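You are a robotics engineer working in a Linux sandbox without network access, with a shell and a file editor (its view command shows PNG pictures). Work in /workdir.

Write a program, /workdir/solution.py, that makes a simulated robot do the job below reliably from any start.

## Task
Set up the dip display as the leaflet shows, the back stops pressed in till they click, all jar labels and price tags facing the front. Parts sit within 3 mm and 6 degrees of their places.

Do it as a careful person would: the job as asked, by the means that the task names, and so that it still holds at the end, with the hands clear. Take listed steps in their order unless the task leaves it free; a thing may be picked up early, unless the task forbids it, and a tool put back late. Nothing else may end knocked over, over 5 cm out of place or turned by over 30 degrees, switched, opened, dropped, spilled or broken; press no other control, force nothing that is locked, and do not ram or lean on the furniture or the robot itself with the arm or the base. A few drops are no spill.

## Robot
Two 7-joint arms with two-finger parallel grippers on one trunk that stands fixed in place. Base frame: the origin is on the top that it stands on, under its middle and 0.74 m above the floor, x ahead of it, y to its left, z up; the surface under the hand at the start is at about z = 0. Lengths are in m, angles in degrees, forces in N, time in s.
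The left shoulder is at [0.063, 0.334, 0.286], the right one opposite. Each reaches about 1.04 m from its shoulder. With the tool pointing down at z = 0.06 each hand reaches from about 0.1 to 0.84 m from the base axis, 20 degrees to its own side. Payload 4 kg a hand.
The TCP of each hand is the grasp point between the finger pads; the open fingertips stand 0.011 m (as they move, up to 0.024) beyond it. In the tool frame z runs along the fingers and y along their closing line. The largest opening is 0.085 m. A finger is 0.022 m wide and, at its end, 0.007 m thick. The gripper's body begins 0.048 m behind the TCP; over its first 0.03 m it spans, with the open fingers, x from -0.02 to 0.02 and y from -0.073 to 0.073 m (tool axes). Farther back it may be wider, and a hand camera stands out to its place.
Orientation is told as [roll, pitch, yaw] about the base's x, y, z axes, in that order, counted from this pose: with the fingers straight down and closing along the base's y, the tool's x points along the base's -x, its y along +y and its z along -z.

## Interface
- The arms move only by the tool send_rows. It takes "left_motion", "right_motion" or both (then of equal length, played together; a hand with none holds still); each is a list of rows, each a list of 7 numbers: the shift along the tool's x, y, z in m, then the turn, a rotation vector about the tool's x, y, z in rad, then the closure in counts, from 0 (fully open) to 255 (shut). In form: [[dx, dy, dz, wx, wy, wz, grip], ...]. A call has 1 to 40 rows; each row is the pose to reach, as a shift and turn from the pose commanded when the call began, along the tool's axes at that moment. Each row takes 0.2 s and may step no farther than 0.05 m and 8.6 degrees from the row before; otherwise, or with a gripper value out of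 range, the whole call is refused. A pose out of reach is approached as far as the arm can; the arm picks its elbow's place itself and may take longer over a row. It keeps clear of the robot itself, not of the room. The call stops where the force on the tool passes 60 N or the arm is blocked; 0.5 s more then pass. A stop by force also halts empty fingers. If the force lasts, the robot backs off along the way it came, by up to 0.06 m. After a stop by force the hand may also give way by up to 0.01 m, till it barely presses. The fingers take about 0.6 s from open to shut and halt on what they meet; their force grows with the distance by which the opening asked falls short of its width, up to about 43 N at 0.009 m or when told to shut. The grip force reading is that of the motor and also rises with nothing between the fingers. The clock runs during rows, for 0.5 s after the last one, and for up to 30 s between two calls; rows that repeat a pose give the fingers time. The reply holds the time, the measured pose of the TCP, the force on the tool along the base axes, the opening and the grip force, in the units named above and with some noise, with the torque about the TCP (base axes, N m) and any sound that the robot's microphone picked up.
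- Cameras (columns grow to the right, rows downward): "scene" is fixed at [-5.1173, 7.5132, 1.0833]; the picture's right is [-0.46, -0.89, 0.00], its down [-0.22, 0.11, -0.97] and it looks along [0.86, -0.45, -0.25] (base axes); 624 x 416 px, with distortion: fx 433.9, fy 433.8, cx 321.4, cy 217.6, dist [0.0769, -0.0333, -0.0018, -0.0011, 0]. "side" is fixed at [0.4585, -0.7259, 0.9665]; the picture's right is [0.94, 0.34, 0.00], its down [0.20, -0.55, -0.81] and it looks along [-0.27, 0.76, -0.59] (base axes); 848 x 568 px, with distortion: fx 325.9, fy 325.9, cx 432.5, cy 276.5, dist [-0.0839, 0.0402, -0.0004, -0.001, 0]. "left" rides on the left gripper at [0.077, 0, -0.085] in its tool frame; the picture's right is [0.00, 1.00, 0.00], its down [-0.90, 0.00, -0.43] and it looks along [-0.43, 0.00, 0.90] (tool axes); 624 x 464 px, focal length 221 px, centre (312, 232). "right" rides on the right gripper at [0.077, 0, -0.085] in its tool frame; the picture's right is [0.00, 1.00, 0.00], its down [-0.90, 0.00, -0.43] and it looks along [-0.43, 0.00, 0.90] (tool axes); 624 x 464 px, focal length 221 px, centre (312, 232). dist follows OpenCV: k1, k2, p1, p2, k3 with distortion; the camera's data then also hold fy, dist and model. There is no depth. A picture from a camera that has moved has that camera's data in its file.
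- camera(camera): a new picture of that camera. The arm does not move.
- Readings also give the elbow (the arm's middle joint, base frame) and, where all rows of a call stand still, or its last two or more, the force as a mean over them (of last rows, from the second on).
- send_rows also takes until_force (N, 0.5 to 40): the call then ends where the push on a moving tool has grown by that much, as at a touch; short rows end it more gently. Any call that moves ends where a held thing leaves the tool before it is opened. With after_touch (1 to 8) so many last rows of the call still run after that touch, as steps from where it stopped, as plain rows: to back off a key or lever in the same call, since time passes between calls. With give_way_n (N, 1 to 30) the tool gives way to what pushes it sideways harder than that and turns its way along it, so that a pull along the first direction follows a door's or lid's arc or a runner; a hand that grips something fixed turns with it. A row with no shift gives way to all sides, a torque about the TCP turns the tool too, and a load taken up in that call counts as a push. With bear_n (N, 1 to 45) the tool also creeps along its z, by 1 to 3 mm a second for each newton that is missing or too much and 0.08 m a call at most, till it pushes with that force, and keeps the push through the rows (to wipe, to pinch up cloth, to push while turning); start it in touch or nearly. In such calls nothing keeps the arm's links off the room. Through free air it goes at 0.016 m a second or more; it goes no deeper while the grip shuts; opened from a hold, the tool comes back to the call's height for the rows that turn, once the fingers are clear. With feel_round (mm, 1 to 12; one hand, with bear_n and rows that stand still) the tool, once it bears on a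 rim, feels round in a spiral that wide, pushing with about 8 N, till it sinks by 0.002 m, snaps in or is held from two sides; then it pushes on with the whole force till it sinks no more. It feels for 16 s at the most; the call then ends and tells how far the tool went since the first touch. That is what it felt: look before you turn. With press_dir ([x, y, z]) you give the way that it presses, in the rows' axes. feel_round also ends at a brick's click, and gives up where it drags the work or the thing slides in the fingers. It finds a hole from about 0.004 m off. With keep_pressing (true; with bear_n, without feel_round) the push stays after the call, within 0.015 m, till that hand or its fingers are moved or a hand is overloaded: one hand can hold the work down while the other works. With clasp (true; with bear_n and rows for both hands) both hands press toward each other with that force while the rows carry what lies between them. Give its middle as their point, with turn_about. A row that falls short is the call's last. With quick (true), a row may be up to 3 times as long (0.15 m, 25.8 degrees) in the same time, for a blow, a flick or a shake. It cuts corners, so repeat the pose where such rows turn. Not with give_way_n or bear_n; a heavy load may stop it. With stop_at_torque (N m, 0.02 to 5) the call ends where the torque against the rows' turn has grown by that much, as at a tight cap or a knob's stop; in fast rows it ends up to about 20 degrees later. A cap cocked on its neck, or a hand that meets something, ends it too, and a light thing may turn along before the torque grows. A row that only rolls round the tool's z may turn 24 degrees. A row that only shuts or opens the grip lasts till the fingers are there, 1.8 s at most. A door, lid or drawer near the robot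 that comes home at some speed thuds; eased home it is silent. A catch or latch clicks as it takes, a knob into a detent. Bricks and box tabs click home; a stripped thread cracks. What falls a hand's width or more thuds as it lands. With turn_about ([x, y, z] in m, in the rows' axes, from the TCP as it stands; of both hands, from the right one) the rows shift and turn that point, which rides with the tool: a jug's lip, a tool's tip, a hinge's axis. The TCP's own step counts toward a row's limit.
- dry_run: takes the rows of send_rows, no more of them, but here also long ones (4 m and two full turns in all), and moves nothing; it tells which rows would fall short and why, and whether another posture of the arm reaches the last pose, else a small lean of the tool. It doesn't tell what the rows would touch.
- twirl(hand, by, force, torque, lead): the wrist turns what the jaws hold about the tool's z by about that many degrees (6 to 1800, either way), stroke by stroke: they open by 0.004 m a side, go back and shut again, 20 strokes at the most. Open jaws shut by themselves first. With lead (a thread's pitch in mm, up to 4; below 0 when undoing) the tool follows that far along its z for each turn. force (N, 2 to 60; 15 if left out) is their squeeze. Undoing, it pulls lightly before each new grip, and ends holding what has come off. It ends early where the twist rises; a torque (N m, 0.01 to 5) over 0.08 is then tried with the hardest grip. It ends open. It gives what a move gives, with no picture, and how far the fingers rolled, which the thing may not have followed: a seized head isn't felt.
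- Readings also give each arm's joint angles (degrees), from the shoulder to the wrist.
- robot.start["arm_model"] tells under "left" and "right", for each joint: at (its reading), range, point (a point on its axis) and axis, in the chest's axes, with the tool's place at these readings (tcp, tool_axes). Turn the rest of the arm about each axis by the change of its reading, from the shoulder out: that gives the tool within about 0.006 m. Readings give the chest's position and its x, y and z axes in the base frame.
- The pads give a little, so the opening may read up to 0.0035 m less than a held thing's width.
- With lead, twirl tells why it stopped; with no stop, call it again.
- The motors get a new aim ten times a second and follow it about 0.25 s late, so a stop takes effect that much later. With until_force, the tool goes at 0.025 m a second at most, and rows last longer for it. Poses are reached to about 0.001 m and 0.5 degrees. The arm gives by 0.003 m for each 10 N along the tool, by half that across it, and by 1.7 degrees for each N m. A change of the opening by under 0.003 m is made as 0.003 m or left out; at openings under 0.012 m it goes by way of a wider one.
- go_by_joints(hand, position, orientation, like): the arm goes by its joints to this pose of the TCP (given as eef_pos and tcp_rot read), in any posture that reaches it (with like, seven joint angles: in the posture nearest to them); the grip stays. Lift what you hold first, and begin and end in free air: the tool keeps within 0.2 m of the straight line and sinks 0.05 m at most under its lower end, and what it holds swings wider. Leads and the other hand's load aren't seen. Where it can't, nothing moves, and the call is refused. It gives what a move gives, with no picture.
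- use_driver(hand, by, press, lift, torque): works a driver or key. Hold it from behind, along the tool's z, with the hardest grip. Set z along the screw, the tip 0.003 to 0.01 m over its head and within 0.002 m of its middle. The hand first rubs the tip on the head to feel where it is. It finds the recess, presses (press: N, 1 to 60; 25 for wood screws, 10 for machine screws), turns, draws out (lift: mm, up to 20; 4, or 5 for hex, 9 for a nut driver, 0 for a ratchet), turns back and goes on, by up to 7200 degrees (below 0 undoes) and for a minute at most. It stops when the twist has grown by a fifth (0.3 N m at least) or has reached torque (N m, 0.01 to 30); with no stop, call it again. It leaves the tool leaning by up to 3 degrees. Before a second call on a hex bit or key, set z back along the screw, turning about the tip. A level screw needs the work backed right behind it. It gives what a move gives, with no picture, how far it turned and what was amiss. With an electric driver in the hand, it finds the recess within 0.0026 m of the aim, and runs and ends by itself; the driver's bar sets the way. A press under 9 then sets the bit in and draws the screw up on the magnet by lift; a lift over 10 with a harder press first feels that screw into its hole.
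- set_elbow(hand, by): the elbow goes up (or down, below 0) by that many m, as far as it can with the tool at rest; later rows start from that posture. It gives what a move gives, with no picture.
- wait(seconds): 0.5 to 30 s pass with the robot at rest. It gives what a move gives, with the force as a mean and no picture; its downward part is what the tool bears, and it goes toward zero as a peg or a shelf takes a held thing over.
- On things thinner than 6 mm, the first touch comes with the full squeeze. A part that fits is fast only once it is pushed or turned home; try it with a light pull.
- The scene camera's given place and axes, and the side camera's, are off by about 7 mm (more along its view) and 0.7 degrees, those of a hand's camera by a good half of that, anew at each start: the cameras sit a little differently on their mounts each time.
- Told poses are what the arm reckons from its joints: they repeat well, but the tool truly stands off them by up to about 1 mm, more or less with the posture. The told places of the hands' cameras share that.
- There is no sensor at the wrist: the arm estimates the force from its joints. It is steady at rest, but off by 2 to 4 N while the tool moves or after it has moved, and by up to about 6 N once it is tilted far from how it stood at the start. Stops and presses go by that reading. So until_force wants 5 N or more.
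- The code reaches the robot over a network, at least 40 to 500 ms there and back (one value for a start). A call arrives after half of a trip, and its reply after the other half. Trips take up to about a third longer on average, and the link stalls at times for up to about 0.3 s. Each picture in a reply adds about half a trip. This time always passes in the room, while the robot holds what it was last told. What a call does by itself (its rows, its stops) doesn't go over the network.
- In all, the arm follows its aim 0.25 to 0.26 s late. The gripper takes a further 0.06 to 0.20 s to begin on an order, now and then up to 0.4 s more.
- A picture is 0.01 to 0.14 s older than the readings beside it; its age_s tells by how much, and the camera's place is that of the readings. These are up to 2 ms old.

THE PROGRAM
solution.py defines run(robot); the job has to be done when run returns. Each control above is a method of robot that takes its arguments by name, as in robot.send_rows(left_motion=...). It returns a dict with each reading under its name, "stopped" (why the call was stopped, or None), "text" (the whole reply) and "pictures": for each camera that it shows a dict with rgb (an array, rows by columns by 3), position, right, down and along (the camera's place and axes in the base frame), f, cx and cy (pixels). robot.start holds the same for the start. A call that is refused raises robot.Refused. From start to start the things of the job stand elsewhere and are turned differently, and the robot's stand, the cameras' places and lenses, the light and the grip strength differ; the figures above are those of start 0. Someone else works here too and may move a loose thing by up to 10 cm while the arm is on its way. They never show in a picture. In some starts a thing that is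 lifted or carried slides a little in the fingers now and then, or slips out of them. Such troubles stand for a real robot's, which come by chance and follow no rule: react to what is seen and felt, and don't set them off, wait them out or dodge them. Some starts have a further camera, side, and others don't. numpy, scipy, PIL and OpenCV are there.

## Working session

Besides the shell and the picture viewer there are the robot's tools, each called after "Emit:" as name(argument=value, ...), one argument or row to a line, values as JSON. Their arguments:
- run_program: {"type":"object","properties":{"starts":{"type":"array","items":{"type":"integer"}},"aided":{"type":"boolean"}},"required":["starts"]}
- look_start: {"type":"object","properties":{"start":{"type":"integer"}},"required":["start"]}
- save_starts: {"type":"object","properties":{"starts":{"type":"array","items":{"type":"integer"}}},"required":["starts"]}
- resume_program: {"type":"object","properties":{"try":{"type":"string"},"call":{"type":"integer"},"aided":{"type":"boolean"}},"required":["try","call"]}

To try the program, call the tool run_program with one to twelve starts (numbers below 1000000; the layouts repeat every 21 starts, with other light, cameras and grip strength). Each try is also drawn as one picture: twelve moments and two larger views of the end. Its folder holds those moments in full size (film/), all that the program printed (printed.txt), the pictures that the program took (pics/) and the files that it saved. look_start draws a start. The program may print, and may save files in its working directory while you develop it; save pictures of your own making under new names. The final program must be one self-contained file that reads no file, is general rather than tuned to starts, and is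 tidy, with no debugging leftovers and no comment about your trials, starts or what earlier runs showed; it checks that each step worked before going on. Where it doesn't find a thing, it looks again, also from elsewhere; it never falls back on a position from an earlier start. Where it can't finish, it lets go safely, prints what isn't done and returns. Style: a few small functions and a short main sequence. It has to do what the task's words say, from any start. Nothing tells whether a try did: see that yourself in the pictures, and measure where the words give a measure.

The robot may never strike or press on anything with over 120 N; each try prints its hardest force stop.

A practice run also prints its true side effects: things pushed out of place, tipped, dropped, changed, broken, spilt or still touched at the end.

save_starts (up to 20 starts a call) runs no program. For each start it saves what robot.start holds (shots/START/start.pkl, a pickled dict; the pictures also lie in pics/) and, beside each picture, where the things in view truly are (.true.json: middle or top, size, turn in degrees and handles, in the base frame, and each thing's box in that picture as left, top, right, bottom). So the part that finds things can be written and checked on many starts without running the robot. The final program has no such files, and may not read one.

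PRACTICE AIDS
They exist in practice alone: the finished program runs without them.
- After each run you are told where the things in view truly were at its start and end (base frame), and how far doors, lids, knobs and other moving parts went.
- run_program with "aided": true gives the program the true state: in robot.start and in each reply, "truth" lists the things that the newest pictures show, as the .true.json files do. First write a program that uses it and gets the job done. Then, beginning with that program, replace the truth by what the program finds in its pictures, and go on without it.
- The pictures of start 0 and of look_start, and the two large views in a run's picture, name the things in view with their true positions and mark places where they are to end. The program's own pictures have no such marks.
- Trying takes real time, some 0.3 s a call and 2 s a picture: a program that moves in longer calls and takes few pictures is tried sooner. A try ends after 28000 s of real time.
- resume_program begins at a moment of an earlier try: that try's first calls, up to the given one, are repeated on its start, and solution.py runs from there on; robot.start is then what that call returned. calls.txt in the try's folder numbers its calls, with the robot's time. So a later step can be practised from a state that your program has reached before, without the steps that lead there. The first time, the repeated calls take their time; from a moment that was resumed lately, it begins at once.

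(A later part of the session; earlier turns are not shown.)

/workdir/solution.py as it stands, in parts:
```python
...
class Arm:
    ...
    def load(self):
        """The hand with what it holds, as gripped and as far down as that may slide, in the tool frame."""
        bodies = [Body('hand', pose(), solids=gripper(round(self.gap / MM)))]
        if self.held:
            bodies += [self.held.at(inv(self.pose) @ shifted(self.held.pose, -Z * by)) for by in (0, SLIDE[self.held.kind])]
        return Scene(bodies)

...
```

```bash
cd /workdir; cat src/f_work.py; cat mk.py tail_log.py ed.py dev.py tools.py; ls runs; ls runs/017_start22
```

```text
# ---------------------------------------------------------------- handling parts

SUNK = dict(divider=0.012, stop=0.012, fence=0.014, tag=0.011, flag=0.015, jar=0.018)  # below the rim of the seat
LENGTHWAYS = dict(divider=X, fence=Y)


def align(room, view, body):
    """Fit a body, with its holder and all in that, to a close view; how the group moved."""
    group, before = room.group(body), body.pose
    level = pose(group[0].pose[:3, 3] * [1, 1, 0], Z * yaw_of(group[0].pose)) @ inv(group[0].pose)
    for member in group:
        member.pose = level @ member.pose
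    turn = (0.12, 0.12, 0.7) if group[0].kind in SEATS else (0, 0, 0 if body.kind == 'jar' else 2)
    fit([view], group, room.others(group), spreads((2, 2, 0.5), turn), (7, 4, 2, 2))
    return body.pose @ inv(before)


def measure(room, view, part):
    """Where a view shows a part near its believed pose: a copy of it there, or None if it is missing."""
    seen = part.at(part.pose)
    middle = pose(apply(part.pose, part.solids[0].corners.mean(0)))
    spread = spreads((3, 3, 0), 0) if part.kind == 'jar' else spreads((1, 1, 4), (2, 2, 0.5))
    share, count = fit([view], [seen], room.others([part]), spread, (9, 6, 3, 2), middle)
    return None if count > 20 and share < 0.35 else seen


def face(room, jar):
    """Find how a jar is turned: look where an end of its label is likely to be."""
    cameras = []
    for _ in range(8):
        odds = read_label(jar)
        if odds[5:-4].sum() < 0.001:
            return
        ends = np.roll(odds, 180 - LABEL) + np.roll(odds, 180 + LABEL)

        def dislike(camera):
            weight = legibility(camera[:3, 3], jar)[2].mean(0)
            return 5 * any(apart(camera, c)[0] < 0.05 for c in cameras) - 12 * ends @ (weight / (weight + jar.label[3] + 0.3))

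        view = room.peek(jar.pose[:3, 3] + Z * 0.03, 0.24, dislike)
        cameras.append(view.pose)
        room.review(view)
    raise Trouble(f'cannot make out the label of the {jar}')


def pick(room, arm, part, grasp):
    """Take a part and lift it clear of its seat."""
    room.go(arm, backed(part.pose @ grasp.pose))
    arm.fingers(grasp.opening)
    view = room.look(arm)
    room.review(view)
    align(room, view, part)
    if not measure(room, view, part):
        raise Lost(part, 'is not where it was')
    tool = part.pose @ grasp.pose
    arm.move(backed(tool, 0.025))
    if arm.probe(tool, 10) > 0.003:
        arm.move(backed(tool))
        raise Trouble(f'the fingers met something at the {part}')
    arm.settle(tool)
    arm.fingers(0)
    if abs(arm.gap - grasp.width) > 0.004:
        arm.fingers(grasp.opening)
        arm.move(backed(tool))
        raise Trouble(f'the fingers missed the {part}')
    along_pads = twist(inv(tool) @ arm.pose) * [1, 0, 1, 0, 1, part.kind == 'jar']
    arm.held, arm.grasp, arm.width = part, inv(part.pose) @ tool @ untwist(along_pads), arm.gap
    part.holder, part.seated = None, False
    arm.move(shifted(tool, Z * 0.025), 0.007)


def gauge(room, arm):
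    """See with the other hand's camera how the held part hangs in the fingers."""
    part, base = arm.held, room.group(room.one('base'))
    view = room.study(part, [arm.pose[:3, 1], -arm.pose[:3, 1]], [room.other(arm)])
    seen = [b.at(b.pose) for b in base]
    fit([view], seen, room.others(base), spreads((2, 2, 0.5), (0.12, 0.12, 0.7)), (7, 4, 2, 2))
    view.told = base[0].pose @ inv(seen[0].pose) @ view.told
    part.pose = hanging(view, arm)
    arm.grasp = inv(part.pose) @ arm.pose


def lower(arm, end, lifted, tries):
    """Lower the held part to a pose `lifted` above its seat, at some offsets (mm) in turn; whether it went in."""
    kind, tool = arm.held.kind, end @ arm.grasp
    enough = max(0.0015, SUNK[kind] - lifted - 0.0035)
    for offset in tries:
        aim = shifted(tool, end[:3, :3] @ np.r_[offset, 0] * MM)
        bottom = shifted(aim, -Z * (0 if lifted > MM else 0.012))
        arm.settle(shifted(aim, Z * (arm.pose[2, 3] - aim[2, 3])))
        arm.probe(bottom, 15)
        if kind in LENGTHWAYS and arm.pose[2, 3] - tool[2, 3] > 0.0025:
            arm.rub(end[:3, :3] @ LENGTHWAYS[kind] * 0.003)
            arm.probe(bottom, 15)
        if arm.pose[2, 3] - tool[2, 3] < enough:
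            return True
        arm.move(shifted(arm.pose, Z * 0.004))
    return False


def centre(arm, end):
    """Set a jar down again till it stands on its spot, for no slot guides it."""
    for _ in range(4):
        off = (arm.held.pose - end)[:3, 3] * [1, 1, 0]
        if np.linalg.norm(off) < 0.0006:
            break
        aim = shifted(arm.pose, -off)
        arm.move(shifted(aim, Z * 0.003))
        arm.probe(shifted(aim, -Z * 0.008), 10)


def put(room, arm, grasp, end, seat):
    """Set the held part into a seat, feeling for it, and let it go at `end`."""
    part, scene = arm.held, room.scene(arm.held)
    holder = next((b for b in room.things if b.kind in SEATS and Scene([b]).distance(seat[None, :3, 3], 0.01) < MM), None)
    rise = SLIDE[part.kind] + next((h for h in np.arange(0.015, 0.09, 0.005)
                                    if scene.clearance(Scene([part.at(pose())]), shifted(end, Z * h)) > 0.006), 0.09)
    room.go(arm, shifted(end @ arm.grasp, Z * rise))
    if holder:
        change = align(room, room.look(arm), holder)
        end, seat = change @ end, change @ seat
    arm.clicked = False
    for tries in ([(0, 0)], [(0, 0), (0, 2), (0, -2), (2, 0), (-2, 0)], [(0, 0), (2, 2), (-2, -2), (2, -2), (-2, 2)]):
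        if lower(arm, end, apart(end, seat)[0], tries):
            break
        arm.move(shifted(end @ arm.grasp, Z * rise))
        gauge(room, arm)
        tool = end @ arm.grasp
        if arm.strain(tool) == np.inf or scene.clearance(grasp.hand(), tool) < -MM:
            raise Trouble(f'the {part} has swung too far in the fingers')
    else:
        raise Trouble(f'the {part} does not go in')
    if part.kind == 'jar' and holder:
        centre(arm, end)
    arm.held, part.pose, part.holder = None, seat, holder
    arm.fingers(grasp.opening)
    arm.move(backed(arm.pose), 0.015)


def press(room, stop):
    """Press a back stop straight down with the closed fingertips till it clicks."""
    scene, here = room.scene(), stop.at(stop.pose)
    tools = [(effort(arm, g, here) + arm.idle, arm, g) for arm in room.arms for g in grasps('press')]
    for cost, arm, grasp in sorted(tools, key=lambda t: t[0]):
        tool = stop.pose @ grasp.pose
        if cost < 4 and min(scene.clearance(grasp.hand(False), shifted(tool, Z * h)) for h in (0.006, 0.03)) > 0.0015:
            break
    else:
        raise Trouble('no hand can press the stop')
    room.go(arm, shifted(tool, Z * 0.03))
    arm.fingers(0)
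    align(room, room.look(arm), stop)
    tool = stop.pose @ grasp.pose
    arm.settle(shifted(tool, Z * 0.01))
    free, sunk, arm.clicked = arm.force, np.zeros(3), False
    arm.probe(shifted(tool, -Z * 0.01), 10)
    while not arm.clicked and np.linalg.norm(arm.force) < 53 and sunk[2] > -0.06:
        push = arm.force - free
        step = np.r_[push[:2] * 0.0002, -0.005 if push[2] < 30 else -0.002]
        sunk += step
        if arm.nudge(step)['stopped']:
            sunk *= 0
            break
    arm.nudge(Z * 0.002 - sunk)
    arm.move(shifted(tool, Z * 0.03))
    if not arm.clicked:
        raise Trouble('the stop does not click')


def inspect(room, part, view):
    """Check in a view that a part sits in its seat on the base; if not, note where it is."""
    holder, before, part.holder = part.holder, part.pose, None
    part.pose = align(room, view, holder) @ before
    part.holder, seen = holder, measure(room, view, part)
    if not seen:
        raise Lost(part, 'is not in its place')
    corners = part.solids[0].corners
    off = np.linalg.norm(apply(seen.pose, corners) - apply(part.pose, corners), axis=1).max()
    if off > (0.0018 if part.kind == 'jar' else 0.003):
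        part.pose = seen.pose
        raise Trouble(f'the {part} is {off / MM:.0f} mm out of place')
    return off


def bring(room, kind, colour, place):
    """Move a part to its place on the base, or to a stand on the way; whether it is in its place."""
    goal = room.one('base').pose @ place
    parts = sorted((b for b in room.things if (b.kind, b.colour) == (kind, colour) and not b.seated),
                   key=lambda b: apart(b.pose, goal)[0])
    if kind == 'jar' or apart(parts[0].pose, goal)[0] < 0.02:
        parts = parts[:1]
    if kind == 'jar' and not parts[0].holder:
        face(room, parts[0])
    _, part, arm, grasp, end, seat = min((next_move(room, p, goal) for p in parts), key=lambda move: move.cost)
    if not part:
        room.banned.clear()
        raise Trouble(f'no hand can bring the {parts[0]} to its place')
    origin = part.pose
    try:
        pick(room, arm, part, grasp)
        put(room, arm, grasp, end, seat)
    except Lost:
        raise
    except Trouble:
        room.banned |= {(arm, g) for g in grasps(kind) if g.width == grasp.width and apart(g.pose, grasp.pose)[1] < 12}
        if arm.held:
            put(room, arm, grasp, origin, origin)
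        raise
    if seat is not goal:
        part.label *= 0
        return False
    if kind == 'stop':
        if not arm.clicked:
            press(room, part)
    elif kind == 'jar':
        inspect(room, part, room.look(arm))
    else:
        inspect(room, part, room.study(part, [side * part.pose[:3, int(kind == 'divider')] for side in (-1, 1)]))
    part.seated = True
    return True


def install(room, kind, colour, place):
    """Bring a part to its place, trying again after a mishap."""
    room.banned.clear()
    for _ in range(7):
        try:
            if bring(room, kind, colour, place):
                return
        except Lost as why:
            print(why)
            if 'moved' not in str(why):
                spot = why.part.pose[:3, 3] * [1, 1, 0]
                room.things.remove(why.part)
                room.peek(spot, 0.32, from_above(spot))
                room.peek(spot, 0.3, lambda camera: angle(camera[:3, 3] - spot, Z - X) / 10)
                return
            room.refind(why.part)
        except Trouble as why:
            print(why)
            if any(arm.held for arm in room.arms):
                raise
    raise Trouble(f'the {kind} is not in its place')


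def run(robot):
    room = Room(robot)
    try:
        room.survey()
        for step in STEPS:
            base = room.one('base').pose
            for seat in sorted(step, key=lambda s: min(np.hypot(*((base @ s[2])[:3, 3] - a.shoulder)[:2]) for a in room.arms)):
                install(room, *seat)
        room.go(room.arms[0], room.arms[0].rest)
    except Trouble as why:
        print('Not done:', why)
# usage: mk.py tail.py  -> solution.py = sources + tail
import sys,glob
src=''.join(open(f).read() for f in sorted(glob.glob('/workdir/src/[a-y]_*.py')))
open('/workdir/solution.py','w').write(src+''.join('\n\n'+open(f).read() for f in sys.argv[1:]))
import sys, time, pickle, traceback, re
_run=run
class _Spy:
    def __init__(s,r): s.r=r; s.start=r.start; s.Refused=r.Refused; s.n=0; s.t=0; s.truth=[]; s.note=''
    def __getattr__(s,name):
        f=getattr(s.r,name)
        def call(**k):
            try: r=f(**k)
            except s.r.Refused as e: print('      !! refused',name,e); raise
            s.n+=1; s.t=r.get('t',s.t); s.last=r
            if 'truth' in r: s.truth=r['truth']
            _T.write(f'--- {s.n} {name} {[(a,len(b) if isinstance(b,list) else b) for a,b in k.items()]}\n{r["text"]}\n')
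            h='left' if 'left_motion' in k or k.get('hand')=='left' else 'right'
            snd=[l for l in r['text'].split('\n') if re.search('sound|heard|click|thud',l,re.I)]
            if name=='dry_run':
                if 'fall short' in r['text']: print(f'      #{s.n} dry',h,r['text'][:400].replace('\n',' | '))
            elif name!='camera' and (r.get('stopped') or snd or 'until_force' in k or name!='send_rows' or abs(r[h+'_ft_force'][2])>9):
                print(f'      #{s.n} t={s.t:.0f}',name,h,k.get('until_force',k.get('by','')),np.round(np.array(r[h+'_eef_pos'])*1000,1),'F',r[h+'_ft_force'],'gap',r[h+'_finger_gap'],re.sub('the force on the tool changed.*','touch',r.get('stopped') or '')[:150],snd or '')
            return r
        return call
def _fmt(v):
    if isinstance(v,Move): return ' '.join(map(_fmt,v[:5]))
    if isinstance(v,Arm): return v.name
    if isinstance(v,Grasp): return 'grasp(w%d %s lean%.0f)'%(v.width*1000,np.round(v.pose[:3,3]*1000),angle(v.pose[:3,2],-Z))
    if isinstance(v,Body): return '%s@%s/%.0f'%(v,np.round(v.pose[:3,3]*1000,1),yaw_of(v.pose))
    if isinstance(v,np.ndarray) and v.shape==(4,4): return '%s/%.1f'%(np.round(v[:3,3]*1000,1),yaw_of(v))
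    if isinstance(v,(list,tuple)): return '['+' '.join(map(_fmt,v[:1] if v and isinstance(v[0],(Body,View)) else v[:5]))+']'
    if isinstance(v,(float,np.floating)): return '%.3g'%v
    if isinstance(v,(Room,View)) or callable(v): return ''
    return str(v)
_depth=[0]
def _trace(owner,name,enter=True):
    f=owner[name] if isinstance(owner,dict) else getattr(owner,name)
    def g(*a,**k):
        pre=' '*_depth[0]; c=time.process_time(); txt=' '.join(filter(None,map(_fmt,a)))
        if enter: print(f'{pre}> {name} #{_S.n} t={_S.t:.0f}',txt)
        _depth[0]+=1
        try: r=f(*a,**k)
        except Trouble as e: print(f'{pre}!! {name}: {type(e).__name__} {e}'); raise
        finally: _depth[0]-=1
        if r is not None or not enter: print(f'{pre}= {name}',txt if not enter else '','->',_fmt(r),'(%.1fs)'%(time.process_time()-c))
        return r
    if isinstance(owner,dict): owner[name]=g
    else: setattr(owner,name,g)
_NAMES=dict(divider='divider',stop='stop',fence='fence',jar='jar',tag='price tag',flag='flag')
def _versus(b):
    c=(lambda S:apply(b.pose,(S.low.min(0)+S.high.max(0))/2))(Scene([b.at(pose())]))
    T=[t for t in _S.truth if _NAMES.get(b.kind,'?') in t['name'] and (b.colour or '') in t['name']]
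    if not T: return None
    t=min(T,key=lambda t:np.linalg.norm(t['centre']-c)); off=90; m=180 if b.kind in TWO_FACED else 360
    return np.round((t['centre']-c)*1000,1),round((t['yaw']+off-yaw_of(b.pose)+m/2)%m-m/2,1),t['tilt']
_look=Room.look
def _look2(room,arm):
    v=_look(room,arm); v.n=_S.n; who=sys._getframe(1).f_code.co_name
    pickle.dump(dict(n=_S.n,who=who,arm=arm.name,pose=arm.pose,gap=arm.gap,mount=arm.mount,gain=arm.gain,told=v.told,f=v.f,centre=v.centre,truth=_S.truth,
        held=room.things.index(arm.held) if arm.held else None,blockers=[(b.kind,b.pose) for b in v.blockers],other_gap=room.other(arm).gap,
        things=[(b.kind,b.colour,b.pose,room.things.index(b.holder) if b.holder else None,b.seated) for b in room.things]),_L); _L.flush()
    out=[]
    if _S.truth:
        for b in room.things:
            d=_versus(b) if b.kind in _NAMES else None
            if d and (b is arm.held or b is _S.part or 3<np.linalg.norm(d[0])<50 and b.kind=='jar'): out.append(f'{b}{"*" if b is arm.held else ""} true-est {d[0]} yaw {d[1]} tilt {d[2]}')
    print(' '*_depth[0]+f'look #{_S.n} {arm.name} ({who})','; '.join(out))
    return v
Room.look=_look2
def run(robot):
    global _S,_T,_L
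    out=sys.stdout; sys.stdout=open('log.txt','w',buffering=1); _T=open('texts.txt','w',buffering=1); _L=open('looks.pkl','wb'); _S=_Spy(robot); _S.part=None
    np.set_printoptions(suppress=True,linewidth=200)
    G=globals()
    def remember(name,i):
        f=G[name]
        def g(*a,**k): _S.part=a[i]; return f(*a,**k)
        G[name]=g
    remember('pick',2); remember('face',1)
    for n in _ENTER:
        if n in G: _trace(G,n)
        elif hasattr(Room,n): _trace(Room,n)
        elif hasattr(Arm,n): _trace(Arm,n)
    for n in _EXIT:
        if n in G: _trace(G,n,False)
        elif hasattr(Room,n): _trace(Room,n,False)
    try: _run(_S)
    except Exception: traceback.print_exc(file=sys.stdout); print('CRASH',file=out)
    print('END t=%.0f cpu=%.0f calls=%d'%(_S.t,time.process_time(),_S.n))
    sys.stdout.flush(); print(''.join(l for l in open('log.txt') if l.startswith(('Not done','END','the ')))[:300],file=out); sys.stdout=out
_ENTER='install pick put swing survey press gauge refind'.split()
_EXIT='locate calibrate next_move align face measure inspect hanging'.split()
def sub(f,*pairs):
    s=open(f).read()
    for a,b in zip(pairs[::2],pairs[1::2]):
        assert a in s,(f,a); s=s.replace(a,b)
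    open(f,'w').write(s)
def cut(f,a,b,new):
    s=open(f).read(); i=s.index(a); j=s.index(b,i+1) if b else len(s); open(f,'w').write(s[:i]+new+s[j:])
import glob, pickle, types, json, sys
from tools import mont, truth, ld
SRC=''.join(open(f).read() for f in sorted(glob.glob('/workdir/src/[a-y]_*.py')))
import os
if open('/workdir/built.py').read()!=SRC:
    open(f'/workdir/b{os.getpid()}.tmp','w').write(SRC); os.replace(f'/workdir/b{os.getpid()}.tmp','/workdir/built.py')
from built import *
TOOL_DOWN=np.diag([-1.,1,-1])
class FakeHand:
    def __init__(s,mount=None): s.mount=np.eye(4) if mount is None else mount
    def set(s,P,gap): s.pose=P; s.gap=gap; return s
    def body(s): return Body('hand',s.pose,solids=gripper(round(s.gap/MM)))
def oldview(f,hand):
    d=ld(f); return View(d['pic'],hand.set(pose(d['p'],d['R']),d['gap']))
def true_world(s):
    T=truth(s); g=lambda n:[t for t in T if n in t['name']]
    W=[Body('table',pose())]
    def P(t): return pose([*t['centre'][:2],t['foot_top_z'][0]],Z*(t['yaw']+90))
    f=g('front fence')[0]; rack=pose([*f['centre'][:2],0],Z*f['yaw'])@pose([0,-0.072,0]); W.append(Body('rack',rack))
    W+=[Body('divider',rack@pose([0,y*MM,0.008])) for y in (-72,-36,0,36)]+[Body('fence',rack@pose([0,0.072,0.006],Z*90))]
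    f=g('flag')[0]; board=pose([*f['centre'][:2],0],Z*f['yaw'])@pose([-0.030,0.115,0]); W.append(Body('board',board))
    W+=[Body('stop',board@pose([0.03,y*MM,0.006])) for y in (85,10,-65)]
    W+=[Body('tag',board@pose([-0.035,y*MM,0.005]),c) for y,c in zip((85,10,-65),('red','yellow','green'))]
    W+=[Body('flag',board@pose([0.03,-0.115,0.005],Z*90))]
    W+=[Body('jar',P(t),t['name'].split()[0]) for t in g('jar')]
    W.append(Body('base',pose([*BASES[s%21],0])))
    return W
BASES={0:(.29,.1),7:(.29,-.1),12:(.29,-.2),15:(.29,-.2)}
BASES.update({s:(.29,.2) for s in (2,3,4,6,8,9,11,17,19)}); BASES.update({s:(.24,.25) for s in (5,13,16)}); BASES.update({s:(.24,-.25) for s in (1,10,14,18)})
def overlay(v,bodies,scale=2,gamma=0.6):
    sc=Scene(bodies+[v.hand_body]); im=np.clip((v.rgb[...,::-1].clip(0,255)/255)**gamma*270,0,255).astype('u1'); im=cv2.resize(im,None,fx=scale,fy=scale,interpolation=cv2.INTER_CUBIC)
    eye=v.pose[:3,3]
    for i,(s,b) in enumerate(zip(sc.solids,sc.owners)):
        if b.kind=='table': continue
        P=apply(b.pose,s.points); front=(sc.planes[i][:,:3]@eye+sc.planes[i][:,3]>0)[s.faces]
        n=sc.planes[i][:,:3][s.faces]; sharp=(n[:,0]*n[:,1]).sum(1)<0.9
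        P=P[front.any(1)&(sharp|~front.all(1))]
        if not len(P): continue
        d,_,_=sc.cast(eye,unit(P-eye),np.full(len(P),i)); P=P[d>np.linalg.norm(P-eye,axis=1)-0.001]
        for u in v.pixels(P):
            if v.inside(u,0): cv2.circle(im,tuple((((u+0.5)*scale-0.5)*16).round().astype(int)),14,(255,0,255) if b.kind!='hand' else (0,255,0),-1,cv2.LINE_AA,4)
    return im
LANES=dict(red=68,yellow=0,green=-68)
def goals(W):
    g=lambda k,c=None:[b for b in W if b.kind==k and (c is None or b.colour==c)]
    B=g('base')[0].pose; at=lambda x,y,z:B@pose(np.array([x,y,z])*MM)
    out=[(b,at(0,y,8)) for b,y in zip(g('divider'),(-102,-34,34,102))]
    out+=[(b,at(47,y,10)) for b,y in zip(g('stop'),(68,0,-68))]+[(g('fence')[0],at(-87,0,6))]
    for k,x in enumerate((1.5,-55.5)): out+=[(g('jar',c)[k],at(x,y,20)) for c,y in LANES.items()]
    out+=[(g('tag',c)[0],at(-114,y,4)) for c,y in LANES.items()]+[(g('flag')[0],at(80,0,5))]
    return out
def arms_of(s):
    R=types.SimpleNamespace(start=ld(f'/workdir/shots/{s}/start.pkl')); return [Arm(R,n) for n in ('left','right')]
def fixed(W,arms):
    B=[b for b in W if b.kind=='base'][0]
    return [Body('backdrop',B.pose),Body('trunk',pose())]+[Body('column',pose(a.shoulder)) for a in arms]
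class FakeRoom:
    def __init__(s,k):
        s.things=true_world(k); s.arms=arms_of(k); f=fixed(s.things,s.arms); s.things.append(f[0]); s.frame=f[1:]; s.banned=set()
        s.homes={'stop':[b.pose for b in s.things if b.kind=='stop']}; s.G=[(b.kind,b.colour,g) for b,g in goals(s.things)]
    def goals(s): return s.G
    def scene(s,part=None): return Scene([b for b in s.things+s.frame if b is not part])
def rack_parts(): return [Body('rack',pose())]+[Body('divider',pose([0,y*MM,0.008])) for y in (-72,-36,0,36)]+[Body('fence',pose([0,0.072,0.006],Z*90))]
def board_parts(): return [Body('board',pose())]+[Body('stop',pose([0.03,y*MM,0.006])) for y in (85,10,-65)]+[Body('tag',pose([-0.035,y*MM,0.005]),c) for y,c in zip((85,10,-65),('red','yellow','green'))]+[Body('flag',pose([0.03,-0.115,0.005],Z*90))]
def load_survey(f):
    k,V=ld(f); arms=arms_of(k); A={a.name:a for a in arms}; fr=[Body('trunk',pose())]+[Body('column',pose(a.shoulder)) for a in arms]; out=[]
    for d in V:
        v=View(d['pic'],A[d['arm']],fr+[Body('hand',d['pose'],solids=gripper(round(d['gap']/MM)))]); v.tag=d['tag']; out.append(v)
    return k,arms,out
def err(a,b):
    t=twist(inv(a)@b); return np.r_[t[:3]*1000,np.degrees(t[3:])].round(1)
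def show(v,bodies,others,scale=2,reach=2):
    im=np.clip((v.rgb[...,::-1].clip(0,255)/255)**0.8*265,0,255).astype('u1'); im=cv2.resize(im,None,fx=scale,fy=scale,interpolation=cv2.INTER_CUBIC)
    e=Edges(v,bodies,others,reach); U=v.pixels(e.points); m=np.abs(((U-e.found)*e.across).sum(1))
    for u,s,d in zip(U,e.strong,m): cv2.circle(im,tuple((((u+0.5)*scale-0.5)*16).round().astype(int)),int(7*scale),(0,255,0) if s and d<1 else (255,0,255) if s else (0,0,255),-1,cv2.LINE_AA,4)
    return im
def looks(run):
    run=run if run.startswith('runs') else glob.glob(f'/workdir/runs/{run}*')[0]; out={}; f=open(run+'/looks.pkl','rb')
    F=sorted((x for x in glob.glob(run+'/pics/*.png') if '/000_' not in x),key=lambda x:int(x.split('/')[-1].split('_')[0]))
    while True:
        try: d=pickle.load(f); d['run']=run; d['file']=F[len(out)]; out[d['n']]=d
        except Exception: return out
def restore(d):
    "-> view, things, held"
    rgb=cv2.imread(d['file'])[...,::-1]; T=d['told']
    pic=dict(rgb=rgb,position=T[:3,3],right=T[:3,0],down=T[:3,1],along=T[:3,2],f=d['f'],cx=d['centre'][0]+.5,cy=d['centre'][1]+.5)
    gaps=iter((d['gap'],d['other_gap']))
    B=[Body(k,p,solids=gripper(round(next(gaps)/MM)) if k=='hand' else None) for k,p in d['blockers']]
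    v=View(pic,types.SimpleNamespace(mount=d['mount'],gain=d['gain'],pose=d['pose'],name=d['arm']),B)
    W=[Body(k,p,c) for k,c,p,_,_ in d['things']]
    for b,(_,_,_,h,s) in zip(W,d['things']): b.holder=None if h is None else W[h]; b.seated=s
    return v,W,(None if d['held'] is None else W[d['held']])
def wire(v,bodies,W,scale=3,gamma=0.55,box=None):
    sc=Scene(W+v.blockers); im=np.clip((v.rgb[...,::-1].clip(0,255)/255)**gamma*270,0,255).astype('u1'); im=cv2.resize(im,None,fx=scale,fy=scale,interpolation=cv2.INTER_CUBIC)
    eye=v.pose[:3,3]
    for i,(s,b) in enumerate(zip(sc.solids,sc.owners)):
        if b not in bodies: continue
        P=apply(b.pose,s.points); front=(sc.planes[i][:,:3]@eye+sc.planes[i][:,3]>0)[s.faces]
        n=sc.planes[i][:,:3][s.faces]; sharp=(n[:,0]*n[:,1]).sum(1)<0.9
        P=P[front.any(1)&(sharp|~front.all(1))]
        if not len(P): continue
        d,_,_=sc.cast(eye,unit(P-eye),np.full(len(P),i)); P=P[d>np.linalg.norm(P-eye,axis=1)-0.001]
        for u in v.pixels(P):
            if v.inside(u,0): cv2.circle(im,tuple((((u+0.5)*scale-0.5)*16).round().astype(int)),18,(255,0,255),-1,cv2.LINE_AA,4)
    return im if box is None else im[box[1]*scale:box[3]*scale,box[0]*scale:box[2]*scale]
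def survey_views(run):
    "views of the survey with freshly calibrated mounts, the world after the survey, true jars"
    L=looks(run); ns=list(L)
    sv=[n for n in ns if L[n]['who'] in ('sweep','peek') and any(k=='unknown' for k,*_ in L[n]['things'])]
    after=[n for n in ns if n>sv[-1]]; _,W,_=restore(L[after[0]]); V=[]
    A={a:types.SimpleNamespace(mount=np.eye(4),gain=[L[n]['gain'] for n in ns if L[n]['arm']==a][-1],name=a) for a in ('left','right')}
    for n in sv:
        v,w,_=restore(L[n]); v.arm=A[L[n]['arm']]; v.n=n; v.who=L[n]['who']; V.append(v)
        if v.who=='peek' and not hasattr(A['left'],'base'): A['left'].base=[b for b in w if b.kind=='base'][0]
    base=A['left'].base
    m=calibrate(list(A.values()),V[:16],base,[TABLE,Body('trunk',pose())]); print(np.round(m,2),*[err(np.eye(4),A[a].mount) for a in A],err(np.eye(4),base.pose))
    T={tuple(t['centre']):t for n in sv for t in L[n]['truth']}
    return V,W,list(T.values())
import json, glob, pickle, numpy as np, cv2
def truth(s):
    out=[]
    for f in glob.glob(f'/workdir/shots/{s}/pics/*.true.json'):
        for t in json.load(open(f))['things']:
            if not any(t['name']==u['name'] and t['centre']==u['centre'] for u in out): out.append(t)
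    return sorted(out,key=lambda t:(t['name'],t['centre'][1]))
def mont(files,out,cols=2,scale=1.0,rot=False,crop=None):
    ims=[]
    for f in files:
        a=cv2.imread(f) if isinstance(f,str) else f
        if crop: a=a[crop[1]:crop[3],crop[0]:crop[2]]
        if rot: a=a[::-1,::-1]
        a=cv2.resize(a,None,fx=scale,fy=scale,interpolation=cv2.INTER_CUBIC if scale>1 else cv2.INTER_AREA)
        ims.append(a)
    h=max(a.shape[0] for a in ims); w=max(a.shape[1] for a in ims)
    ims=[np.pad(a,((0,h-a.shape[0]),(0,w-a.shape[1]),(0,0))) for a in ims]
    while len(ims)%cols: ims.append(np.zeros_like(ims[0]))
    cv2.imwrite(out,np.vstack([np.hstack(ims[i:i+cols]) for i in range(0,len(ims),cols)]))
def ray(p,uv): 
    return p['along']+p['right']*(uv[0]-p['cx'])/p['f']+p['down']*(uv[1]-p['cy'])/p['f']
def back(p,uv,z):
    d=ray(p,uv); return p['position']+d*(z-p['position'][2])/d[2]
def tri(obs):
    A=np.zeros((3,3)); b=np.zeros(3)
    for p,uv in obs:
        d=ray(p,uv); d/=np.linalg.norm(d); M=np.eye(3)-np.outer(d,d); A+=M; b+=M@p['position']
    return np.linalg.solve(A,b)
def ld(f): return pickle.load(open(f,'rb'))
np.set_printoptions(precision=4,suppress=True,linewidth=200)
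def proj(p,P):
    q=np.asarray(P)-p['position']; z=q@p['along']
    return np.stack([q@p['right']/z*p['f']+p['cx'],q@p['down']/z*p['f']+p['cy']],-1)
def rectify(p,c,half,res,z,yaw=0):
    X,Y=np.meshgrid(np.arange(half[0],-half[0],-res),np.arange(half[1],-half[1],-res),indexing='ij')
    cs,sn=np.cos(np.radians(yaw)),np.sin(np.radians(yaw))
    uv=proj(p,np.stack([c[0]+cs*X-sn*Y,c[1]+sn*X+cs*Y,0*X+z],-1)).astype('f4')
    return cv2.remap(p['rgb'],uv[...,0],uv[...,1],cv2.INTER_CUBIC)[...,::-1].copy()
def grid(im,half,res,step=0.01):
    for k in np.arange(-round(half[0]/step),round(half[0]/step)+1):
        v=int(round((half[0]-k*step)/res)); cv2.line(im,(0,v),(8 if k%5 else 20,v),(0,255,255),1)
    for k in np.arange(-round(half[1]/step),round(half[1]/step)+1):
        u=int(round((half[1]-k*step)/res)); cv2.line(im,(u,0),(u,8 if k%5 else 20),(0,255,255),1)
    return im
002_start1
003_start0
004_start0
005_start0
006_start0
007_start18
008_start21
008_start39
009_start21
009_start39
010_start21
010_start23
011_start23
012_start21
012_start22
012_start23
012_start26
012_start28
013_start21
013_start23
013_start26
013_start28
014_start26
015_start26
016_start21
016_start22
016_start23
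016_start28
017_start21
017_start22
017_start24
017_start25
017_start27
017_start28
calls.txt
film.png
log.txt
looks.pkl
printed.txt
solution.py
texts.txt
```

```bash
cd /workdir; for d in runs/*; do echo $d $(ls $d/pics 2>/dev/null | wc -l) $(ls $d/film 2>/dev/null | wc -l); done; ls pics start0/pics shots shots/0 shots/0/pics; df -h . | tail -1; nproc; free -m; cat t32.py t31.py t30.py
```

```text
runs/002_start1 1 0
runs/003_start0 0 0
runs/004_start0 0 0
runs/005_start0 0 0
runs/006_start0 0 0
runs/007_start18 0 0
runs/008_start21 0 0
runs/008_start39 0 0
runs/009_start21 0 0
runs/009_start39 0 0
runs/010_start21 0 0
runs/010_start23 0 0
runs/011_start23 0 0
runs/012_start21 0 0
runs/012_start22 0 0
runs/012_start23 0 0
runs/012_start26 0 0
runs/012_start28 0 0
runs/013_start21 0 0
runs/013_start23 0 0
runs/013_start26 0 0
runs/013_start28 0 0
runs/014_start26 0 0
runs/015_start26 0 0
runs/016_start21 0 0
runs/016_start22 0 0
runs/016_start23 0 0
runs/016_start28 0 0
runs/017_start21 0 0
runs/017_start22 0 0
runs/017_start24 0 0
runs/017_start25 0 0
runs/017_start27 0 0
runs/017_start28 0 0
pics:

shots:
0
1
10
11
12
13
14
15
16
17
18
19
2
3
4
5
6
7
8
9

shots/0:
pics
start.pkl

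shots/0/pics:
000_left.json
000_left.png
000_left.true.json
000_right.json
000_right.png
000_right.true.json
000_scene.json
000_scene.png
000_scene.true.json
000_side.json
000_side.png
000_side.true.json

start0/pics:
000_left.json
000_left.png
000_right.json
000_right.png
000_scene.json
000_scene.png
000_side.json
000_side.png
/dev/vda        252G  1.8G   80G   3% /
2
               total        used        free      shared  buff/cache   available
Mem:            3984         221        3855          13          62        3763
Swap:              0           0           0
# offline plan of a whole job with the true layout
from dev import *
import time
def make(k):
    room=Room.__new__(Room); W=true_world(k); room.arms=arms_of(k); room.banned=set(); W[0]=TABLE
    room.frame=[Body('trunk',pose())]+[Body('column',pose(a.shoulder)) for a in room.arms]; room.things=W+[Body('backdrop',W[-1].pose)]; return room
if __name__=='__main__':
  for k in map(int,sys.argv[2:]):
    room=make(k); base=room.one('base').pose; o=[]; t0=time.process_time()
    for i,step in enumerate(STEPS):
        for kind,colour,place in sorted(step, key=lambda s: min(np.hypot(*((base @ s[2])[:3, 3] - a.shoulder)[:2]) for a in room.arms)):
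            goal=base@place; parts=[b for b in room.things if (b.kind,b.colour)==(kind,colour) and not b.seated]
            part=min(parts,key=lambda b:apart(b.pose,goal)[0])
            for _ in range(3) if str(i) in sys.argv[1] else ():
                m=min((next_move(room,p,goal) for p in (parts if kind!='jar' else [part])),key=lambda m:m.cost)
                if not m.arm: o.append(f'{kind} FAIL'); break
                g=m.grasp; part=m.part; parts=[part]
                o.append('%s%s %.1f %s w%d l%.0f s%.0f%s'%(kind[:3],(colour or ' ')[0].upper().strip(),m.cost,m.arm.name[0],g.width*1000,angle(g.pose[:3,2],-Z),apart(m.end,m.seat)[0]*1000,'' if m.seat is goal else ' ->%s'%(m.seat[:3,3]*1000).round()))
                part.pose=m.seat
                if m.seat is goal: break
            part.pose=goal; part.seated=True
    print(k,'(%.0fs)'%(time.process_time()-t0),' | '.join(o),flush=True)
from t30 import *
room=room_at('016_start22'); base=room.one('base').pose; goal=base@STEPS[5][2][2]
part=[b for b in room.things if (b.kind,b.colour)==('tag','green')][0]; scene=room.scene(part)
N='pad pad back kn1 kn2 inner crank back kn1 kn2 inner crank palm boxm boxp wrist cam'.split()
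R=[]
for k,end in enumerate(releases('tag',goal)):
  for arm in room.arms:
    for g in grasps('tag'):
        if effort(arm,g,end)<np.inf:
            T=end@g.pose; c=scene.clearance(g.hand(False),T,0.005)
            if c>-0.0005: R.append((c,k,arm,g,end))
R.sort(key=lambda r:-r[0])
for c,k,arm,g,end in R[:14]:
    T=end@g.pose; hov=backed(T),shifted(T,Z*.03),shifted(T,Z*.09); it=Scene([part.at(end)])
    op=[backed(T,b) for b in(0,.015,.03,BACK)]+[shifted(hov[0],Z*.04)]
    print('%.1f'%(c*1000),k,arm.name,g.width,(g.pose[:3,3]*1000).round(),round(angle(g.pose[:3,2],-Z)),'eff %.1f'%effort(arm,g,end),np.round([arm.strain(h) for h in hov],1),arm.links_clear(T,scene),
      np.round([1000*it.clearance(g.hand(),p,.005) for p in op[:2]],1),np.round([1000*scene.clearance(g.hand(),p,.005) for p in op],1),np.round([1000*scene.clearance(g.hand(False),p,.005) for p in hov[1:]],1))
print(len(R))
from dev import *
import time
def room_at(run,n=None):
    L=looks(run); d=L[n or max(L)]; _,W,_=restore(d); room=Room.__new__(Room); room.things=W; room.arms=arms_of(int(d['run'].split('start')[1])%21); room.banned=set()
    room.frame=[Body('trunk',pose())]+[Body('column',pose(a.shoulder)) for a in room.arms]; return room
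if __name__=='__main__':
    room=room_at('016_start22'); base=room.one('base').pose; print(base[:3,3],[a.shoulder for a in room.arms]); goal=base@STEPS[5][2][2]
    part=[b for b in room.things if (b.kind,b.colour)==('tag','green')][0]; scene=room.scene(part)
    print([ (str(b),(b.pose[:3,3]*1000).round(1)) for b in room.things if b.kind=='jar'])
    for end in releases('tag',goal):
        t=time.time(); c=choices(room.arms,part,[(end,scene)],3); print([(round(x,1),a.name,g.width,(g.pose[:3,3]*1000).round(),round(angle(g.pose[:3,2],-Z))) for x,a,g in c],time.time()-t)
    for s in stands(part,room): print(s[:3,3],yaw_of(s),[(round(x,1),a.name) for x,a,g in choices(room.arms,part,[(part.pose,scene),(s,scene)],1)])
```

View /workdir/start0/pics/000_side.png

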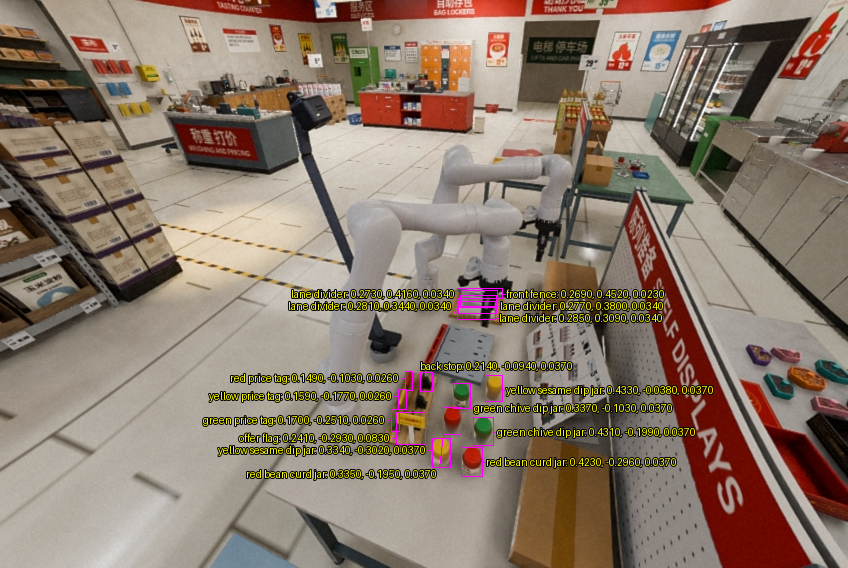

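```bash
cd /workdir; grep -n "install" runs/017_start22/log.txt | tail -5; awk '/install.*tag/{f=1} f' runs/017_start22/log.txt | cut -c1-330 | head -60; cat tail_guard.py; cat t20.py t21.py | head -60
```

```text
244:> install #459 t=631 jar green [-55.5 -68.   20. ]/0.0
273:> install #519 t=738 jar yellow [-55.5   0.   20. ]/0.0
291:> install #553 t=790 jar red [-55.5  68.   20. ]/0.0
309:> install #585 t=841 tag green [-114.  -68.    4.]/0.0
386:!! install: Trouble the tag is not in its place
> install #585 t=841 tag green [-114.  -68.    4.]/0.0
 = next_move green tag@[  87.5 -633.7    5.2]/8 [ 126.  -318.5    3.6]/-0.0 -> 13.9 green tag@[  87.5 -633.7    5.2]/8 right grasp(w9 [ 0. -1. 55.] lean2) [360. 240.   0.]/60.0 (17.3s)
 > pick #585 t=841 right green tag@[  87.5 -633.7    5.2]/8 grasp(w9 [ 0. -1. 55.] lean2)
  look #591 right (pick) green tag true-est [ 0.5  0.6 -0.2] yaw -0.5 tilt 0
  = align green tag@[  87.5 -633.7    5.2]/8 -> [ 1.  -0.2 -0.1]/-0.1 (0.1s)
  = measure green tag@[  87.8 -633.9    5.5]/7 -> green tag@[  87.7 -634.9    5. ]/8 (0.0s)
      #593 t=872 send_rows right 10 [  87.9 -634.1   59.9] F [1.4, 0.1, -0.8] gap 0.0195  
 > put #598 t=877 right grasp(w9 [ 0. -1. 55.] lean2) [360. 240.   0.]/60.0 [360. 240.   0.]/60.0
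      #599 dry right right hand would fall short: row 23, 24, 25, 26 (row 23: joint 6 at its end (1 is at the shoulder); short by 0.035 m and 1.0 degrees; another posture of the arm reaches the last pose)
      #600 dry right right hand would fall short: row 23, 24, 25, 26 (row 23: joint 6 at its end (1 is at the shoulder); short by 0.035 m and 1.0 degrees; another posture of the arm reaches the last pose)
      #606 t=903 send_rows right 12 [361.  238.7  82.1] F [-0.3, 1.3, -0.8] gap 0.0089  
      #610 t=908 send_rows right 15 [360.3 240.5  55.7] F [-0.5, 0.7, -0.8] gap 0.0089 stopped in row 8 (right hand): touch 
 = next_move green tag@[360. 240.   0.]/60 [ 126.  -318.5    3.6]/-0.0 -> 6.86 green tag@[360. 240.   0.]/60 left grasp(w56 [ 7.  0. 51.] lean22) [ 126.  -318.5   10.6]/-0.0 (1.9s)
 > pick #612 t=911 left green tag@[360. 240.   0.]/60 grasp(w56 [ 7.  0. 51.] lean22)
      #613 dry right right hand would fall short: row 1, 2 (row 1: joint 4, 6 at its end (1 is at the shoulder); short by 0.019 m and 0.0 degrees; another posture of the arm reaches the last pose)
      #614 dry right right hand would fall short: row 1, 2 (row 1: joint 4, 6 at its end (1 is at the shoulder); short by 0.019 m and 0.0 degrees; another posture of the arm reaches the last pose)
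  look #625 left (pick) green tag true-est [-1. -0.  0.] yaw 0.0 tilt 0
  = align green tag@[360. 240.   0.]/60 -> [ 0.6 -3.6 -0.8]/0.4 (0.0s)
  = measure green tag@[359.  238.9  -0.8]/60 -> green tag@[358.7 238.3  -0.9]/60 (0.0s)
      #627 t=936 send_rows left 10 [362.5 245.1  50. ] F [-0.4, -0.5, -0.3] gap 0.0617  
 > put #632 t=941 left grasp(w56 [ 7.  0. 51.] lean22) [ 126.  -318.5   10.6]/-0.0 [ 126.  -318.5    3.6]/-0.0
      #633 dry left left hand would fall short: row 29 (row 29: the arm would meet the robot's body; short by 0.018 m and 0.0 degrees; no clear posture reaches the last pose from here)
      #634 dry left left hand would fall short: row 27, 28, 29 (row 27: joint 4, 6 at its end (1 is at the shoulder); short by 0.023 m and 2.0 degrees; no clear posture reaches the last pose from here)
  > swing #634 t=941 left [ 132.6 -318.6   88.4]/0.0
      !! refused go_by_joints it found no way there; nothing moved
  !! swing: Trouble the left hand finds no way: it found no way there; nothing moved
 !! put: Trouble the left hand finds no way: it found no way there; nothing moved
 > put #635 t=944 left grasp(w56 [ 7.  0. 51.] lean22) [360. 240.   0.]/60.0 [360. 240.   0.]/60.0
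      #638 t=951 send_rows left 12 [362.6 245.2  77. ] F [-0.1, 0.7, -0.6] gap 0.0561  
      #642 t=956 send_rows left 15 [363.3 246.5  49.8] F [-0.8, 0.2, -0.8] gap 0.0561 stopped in row 8 (left hand): touch 
the left hand finds no way: it found no way there; nothing moved
 = next_move green tag@[360. 240.   0.]/60 [ 126.  -318.5    3.6]/-0.0 -> inf None None None None (18.8s)
no hand can bring the green tag to its place
 = next_move green tag@[360. 240.   0.]/60 [ 126.  -318.5    3.6]/-0.0 -> 5.86 green tag@[360. 240.   0.]/60 left grasp(w56 [ 7.  0. 51.] lean22) [ 126.  -318.5   10.6]/-0.0 (1.9s)
 > pick #644 t=958 left green tag@[360. 240.   0.]/60 grasp(w56 [ 7.  0. 51.] lean22)
  look #646 left (pick) green tag true-est [-0.  2.  0.] yaw 0.0 tilt 0
  = align green tag@[360. 240.   0.]/60 -> [-0.8  1.7 -0.8]/-0.2 (0.0s)
  = measure green tag@[360.1 240.4  -0.8]/60 -> green tag@[359.9 240.   -0.9]/60 (0.0s)
      #648 t=982 send_rows left 10 [363.7 245.9  50.8] F [0.0, 1.8, -0.1] gap 0.0607  
 > put #653 t=989 left grasp(w56 [ 7.  0. 51.] lean22) [ 126.  -318.5   10.6]/-0.0 [ 126.  -318.5    3.6]/-0.0
      #658 t=1001 send_rows left 12 [ 135.6 -318.6  105.3] F [0.5, -0.4, 0.5] gap 0.0561  
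  look #660 left (put) green tag* true-est [ 1.6 -0.3  0.6] yaw 0.2 tilt 0
  = align base@[ 240.  -250.5   -0.5]/-0 -> [ 0.6  0.7 -1.7]/-0.3 (0.1s)
      #664 t=1006 send_rows left 15 [ 134.5 -318.4  122.6] F [-0.8, -0.5, 0.2] gap 0.0561  
 !! put: Trouble the left hand did not get through: out of reach
 > put #667 t=1008 left grasp(w56 [ 7.  0. 51.] lean22) [360. 240.   0.]/60.0 [360. 240.   0.]/60.0
      #668 dry left left hand would fall short: row 1 (row 1: the arm would meet the other arm; short by 0.054 m and 0.0 degrees; another posture of the arm reaches the last pose)
      #673 t=1021 send_rows left 12 [364.  246.1  77.5] F [0.0, 0.3, 0.0] gap 0.0561  
      #677 t=1026 send_rows left 15 [364.2 246.3  49.6] F [-0.4, -0.2, -0.4] gap 0.0561 stopped in row 8 (left hand): touch 
the left hand did not get through: out of reach
 = next_move green tag@[360. 240.   0.]/60 [ 125.1 -318.4    3.3]/-0.3 -> inf None None None None (19.1s)
no hand can bring the green tag to its place
 = next_move green tag@[360. 240.   0.]/60 [ 125.1 -318.4    3.3]/-0.3 -> 5.85 green tag@[360. 240.   0.]/60 left grasp(w56 [ 7.  0. 51.] lean22) [ 125.1 -318.4   10.3]/-0.3 (1.9s)
 > pick #679 t=1028 left green tag@[360. 240.   0.]/60 grasp(w56 [ 7.  0. 51.] lean22)
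  look #681 left (pick) green tag true-est [1. 2. 0.] yaw 0.0 tilt 0
  = align green tag@[360. 240.   0.]/60 -> [ 3.5 -3.3 -0.8]/0.6 (0.0s)
  = measure green tag@[360.8 240.7  -0.8]/61 -> green tag@[360.5 240.2  -0.9]/61 (0.0s)
      #683 t=1053 send_rows left 10 [364.8 246.2  50.6] F [0.9, 1.6, -1.2] gap 0.0607  
 > put #688 t=1059 left grasp(w56 [ 7.  0. 51.] lean22) [ 125.1 -318.4   10.3]/-0.3 [ 125.1 -318.4    3.3]/-0.3
      #689 dry left left hand would fall short: row 26, 27, 28 (row 26: the arm would meet the other arm; short by 0.01 m and 1.0 degrees; no clear posture reaches the last pose from here; it does with the tool turned by [-28.0, 0.0, 11.0] degrees about the base axes)
import re, pickle
def run(robot):
    room=Room(robot); L,R=room.arms; col=Scene([Body('column',pose(L.shoulder))]); f=open('guard.txt','w',buffering=1)
    room.go(L,L.rest)
    for arm,yaw,way,gap,leans in ((R,0,-X,0.056,[Y*a for a in (15,20,25,30)]),(R,90,Y,0.009,[X*a for a in (20,30,45)]),(L,0,-X,0.056,[Y*a for a in (25,28,31,35)]),(L,-90,Y,0.009,[X*a for a in (30,45)])):
            first=True
            for lean in leans:
                T=pose(turn=lean)@pose(turn=Z*yaw)@pose(turn=DOWN)
                at=np.array([0.112,0.318,0]) if way[0] else np.array([0.126,0.32,0])
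                start=shifted(T,at-way*0.09+Z*0.2-Y*0.06*(arm is R))
                if first:
                    try: room.go(arm,start); arm.fingers(gap); first=False
                    except Trouble as e: print(arm.name,yaw,lean,e,file=f); continue
                for z in (0.06,0.09,0.13,0.18):
                        path=[shifted(T,at-way*0.08+Z*z)]+[shifted(T,at-way*d+Z*z) for d in np.arange(0.076,-0.001,-0.002)]
                        t=robot.dry_run(**{arm.name+'_motion':arm.rows(path)})['text']
                        m=re.search(r'\(row (\d+): ([^;]*);',t); k=int(m.group(1))-1 if m else 39
                        print(arm.name,yaw,lean.max(),'z',z,(path[k][:2,3]*1000).round(),m.group(2) if m else 'free','| gap %.0f'%(1000*col.clearance(bare_hand(round(gap*1000)),path[k],0.1)),'open %.0f'%(1000*col.clearance(bare_hand(85),path[k],0.1)),'' if 'no clear' in t else 'OTHER POSTURE',file=f)
            arm.fingers(WIDEST)
from dev import *
arms=arms_of(5); B=pose([.24,.25,0]); W=[TABLE,Body('base',B),Body('backdrop',B)]+[Body(k,B@p,c) for st in STEPS[:5] for k,c,p in st]
sc=Scene(W); col=Scene([Body('column',pose(arms[0].shoulder))]); goal=B@STEPS[5][0][2]; tag=Body('tag',goal,'red')
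res=[]; mouth=pose(Z*0.011)
for lean,px,pz,short in itertools.product((20,21,22,23,24),(-1,0,1,2,3),(28,30,32,34),(5,7)):
    along=apply(pose(turn=Y*(lean)),-Z); g=frame(np.array([px,0,pz])*MM-along*tip(0.056),along,-Y)
    if g[0,0]<0: g=g@pose(turn=Z*180)
    T=goal@pose(Z*short*MM)@g
    c=min(col.clearance(bare_hand(w),T,0.05) for w in (56,61))
    j=min(sc.clearance(bare_hand(w),backed(T,b),0.02) for w,b in ((56,0),(61,0)))
    P=np.array([[x,0,z] for x in np.arange(-4,4.1,1) for z in np.arange(0.5,42,1)])*MM; q=apply(inv(g),P); area=((np.abs(q[:,0])<0.011)&(q[:,2]<tip(0.056))&(q[:,2]>tip(0.056)-0.0375)).sum()
    res.append((min(j,c)*1000,j*1000,lean,px,pz,short,c*1000,area))
for amin in (45,70,90,105):
    for r in [r for r in sorted(res,key=lambda r:-r[0]) if r[-1]>=amin][:4]: print('m %.1f jars %.1f lean %d tip(%d,%d) short %d col %.1f area %d'%r)
from dev import *
arms=arms_of(5); B=pose([.24,.25,0]); W=[TABLE,Body('base',B),Body('backdrop',B)]+[Body(k,B@p,c) for st in STEPS[:5] for k,c,p in st]
sc=Scene(W); col=Scene([Body('column',pose(arms[0].shoulder))]); goal=B@STEPS[5][0][2]
N='pad pad back kn1 kn2 inner crank back kn1 kn2 inner crank palm boxm boxp wrist cam'.split()
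for lean,px,pz,short in ((25,0,34,5),(28,0,34,5),(31,0,34,5),(22,4,34,5),(25,0,37,8)):
    along=apply(pose(turn=Y*lean),-Z); g=frame(np.array([px,0,pz])*MM-along*tip(0.056),along,-Y)
    if g[0,0]<0: g=g@pose(turn=Z*180)
    T=goal@pose(Z*short*MM)@g; print(lean,(T[:3,3]*1000).round(),end=': ')
    for n,s in zip(N,gripper(56)):
        h=Scene([Body('h',pose(),solids=[s])]); d=sc.clearance(h,T,0.012); c=col.clearance(h,T,0.012)
        if d<0.012: print(n,'%.1f'%(d*1000),[str(b) for b in W if Scene([b]).clearance(h,T,0.012)<=d+1e-6],end='; ')
        if c<0.012: print(n,'COL %.1f'%(c*1000),end='; ')
    print()
```

```bash
cd /workdir; python -c "
import numpy as np,pickle
a=np.load('labels.npy',allow_pickle=True); print(a.shape,a.dtype)
p=pickle.load(open('labels.pkl','rb')); print(type(p),len(p))
"; ls runs/002_start1/pics; grep -l guard runs/*/solution.py; grep -h "fall short" -A3 runs/017_start22/texts.txt | cut -c1-500 | head -20
```

```text
(35666, 6) float64
<class 'list'> 278
000_side.png
runs/014_start26/solution.py
runs/015_start26/solution.py
right hand would fall short: row 23, 24, 25, 26 (row 23: joint 6 at its end (1 is at the shoulder); short by 0.035 m and 1.0 degrees; another posture of the arm reaches the last pose)
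--- 600 dry_run [('right_motion', 26)]
right hand would fall short: row 23, 24, 25, 26 (row 23: joint 6 at its end (1 is at the shoulder); short by 0.035 m and 1.0 degrees; another posture of the arm reaches the last pose)
--- 601 dry_run [('right_motion', 27)]
every row is in reach
--- 602 send_rows [('right_motion', 7)]
--
right hand would fall short: row 1, 2 (row 1: joint 4, 6 at its end (1 is at the shoulder); short by 0.019 m and 0.0 degrees; another posture of the arm reaches the last pose)
--- 614 dry_run [('right_motion', 24)]
right hand would fall short: row 1, 2 (row 1: joint 4, 6 at its end (1 is at the shoulder); short by 0.019 m and 0.0 degrees; another posture of the arm reaches the last pose)
--- 615 dry_run [('right_motion', 24)]
every row is in reach
--- 616 send_rows [('right_motion', 4)]
--
left hand would fall short: row 29 (row 29: the arm would meet the robot's body; short by 0.018 m and 0.0 degrees; no clear posture reaches the last pose from here)
--- 634 dry_run [('left_motion', 29)]
left hand would fall short: row 27, 28, 29 (row 27: joint 4, 6 at its end (1 is at the shoulder); short by 0.023 m and 2.0 degrees; no clear posture reaches the last pose from here)
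--- 635 send_rows [('left_motion', 6)]
t: 944.4
left_eef_pos: [0.3623, 0.2448, 0.3]
```

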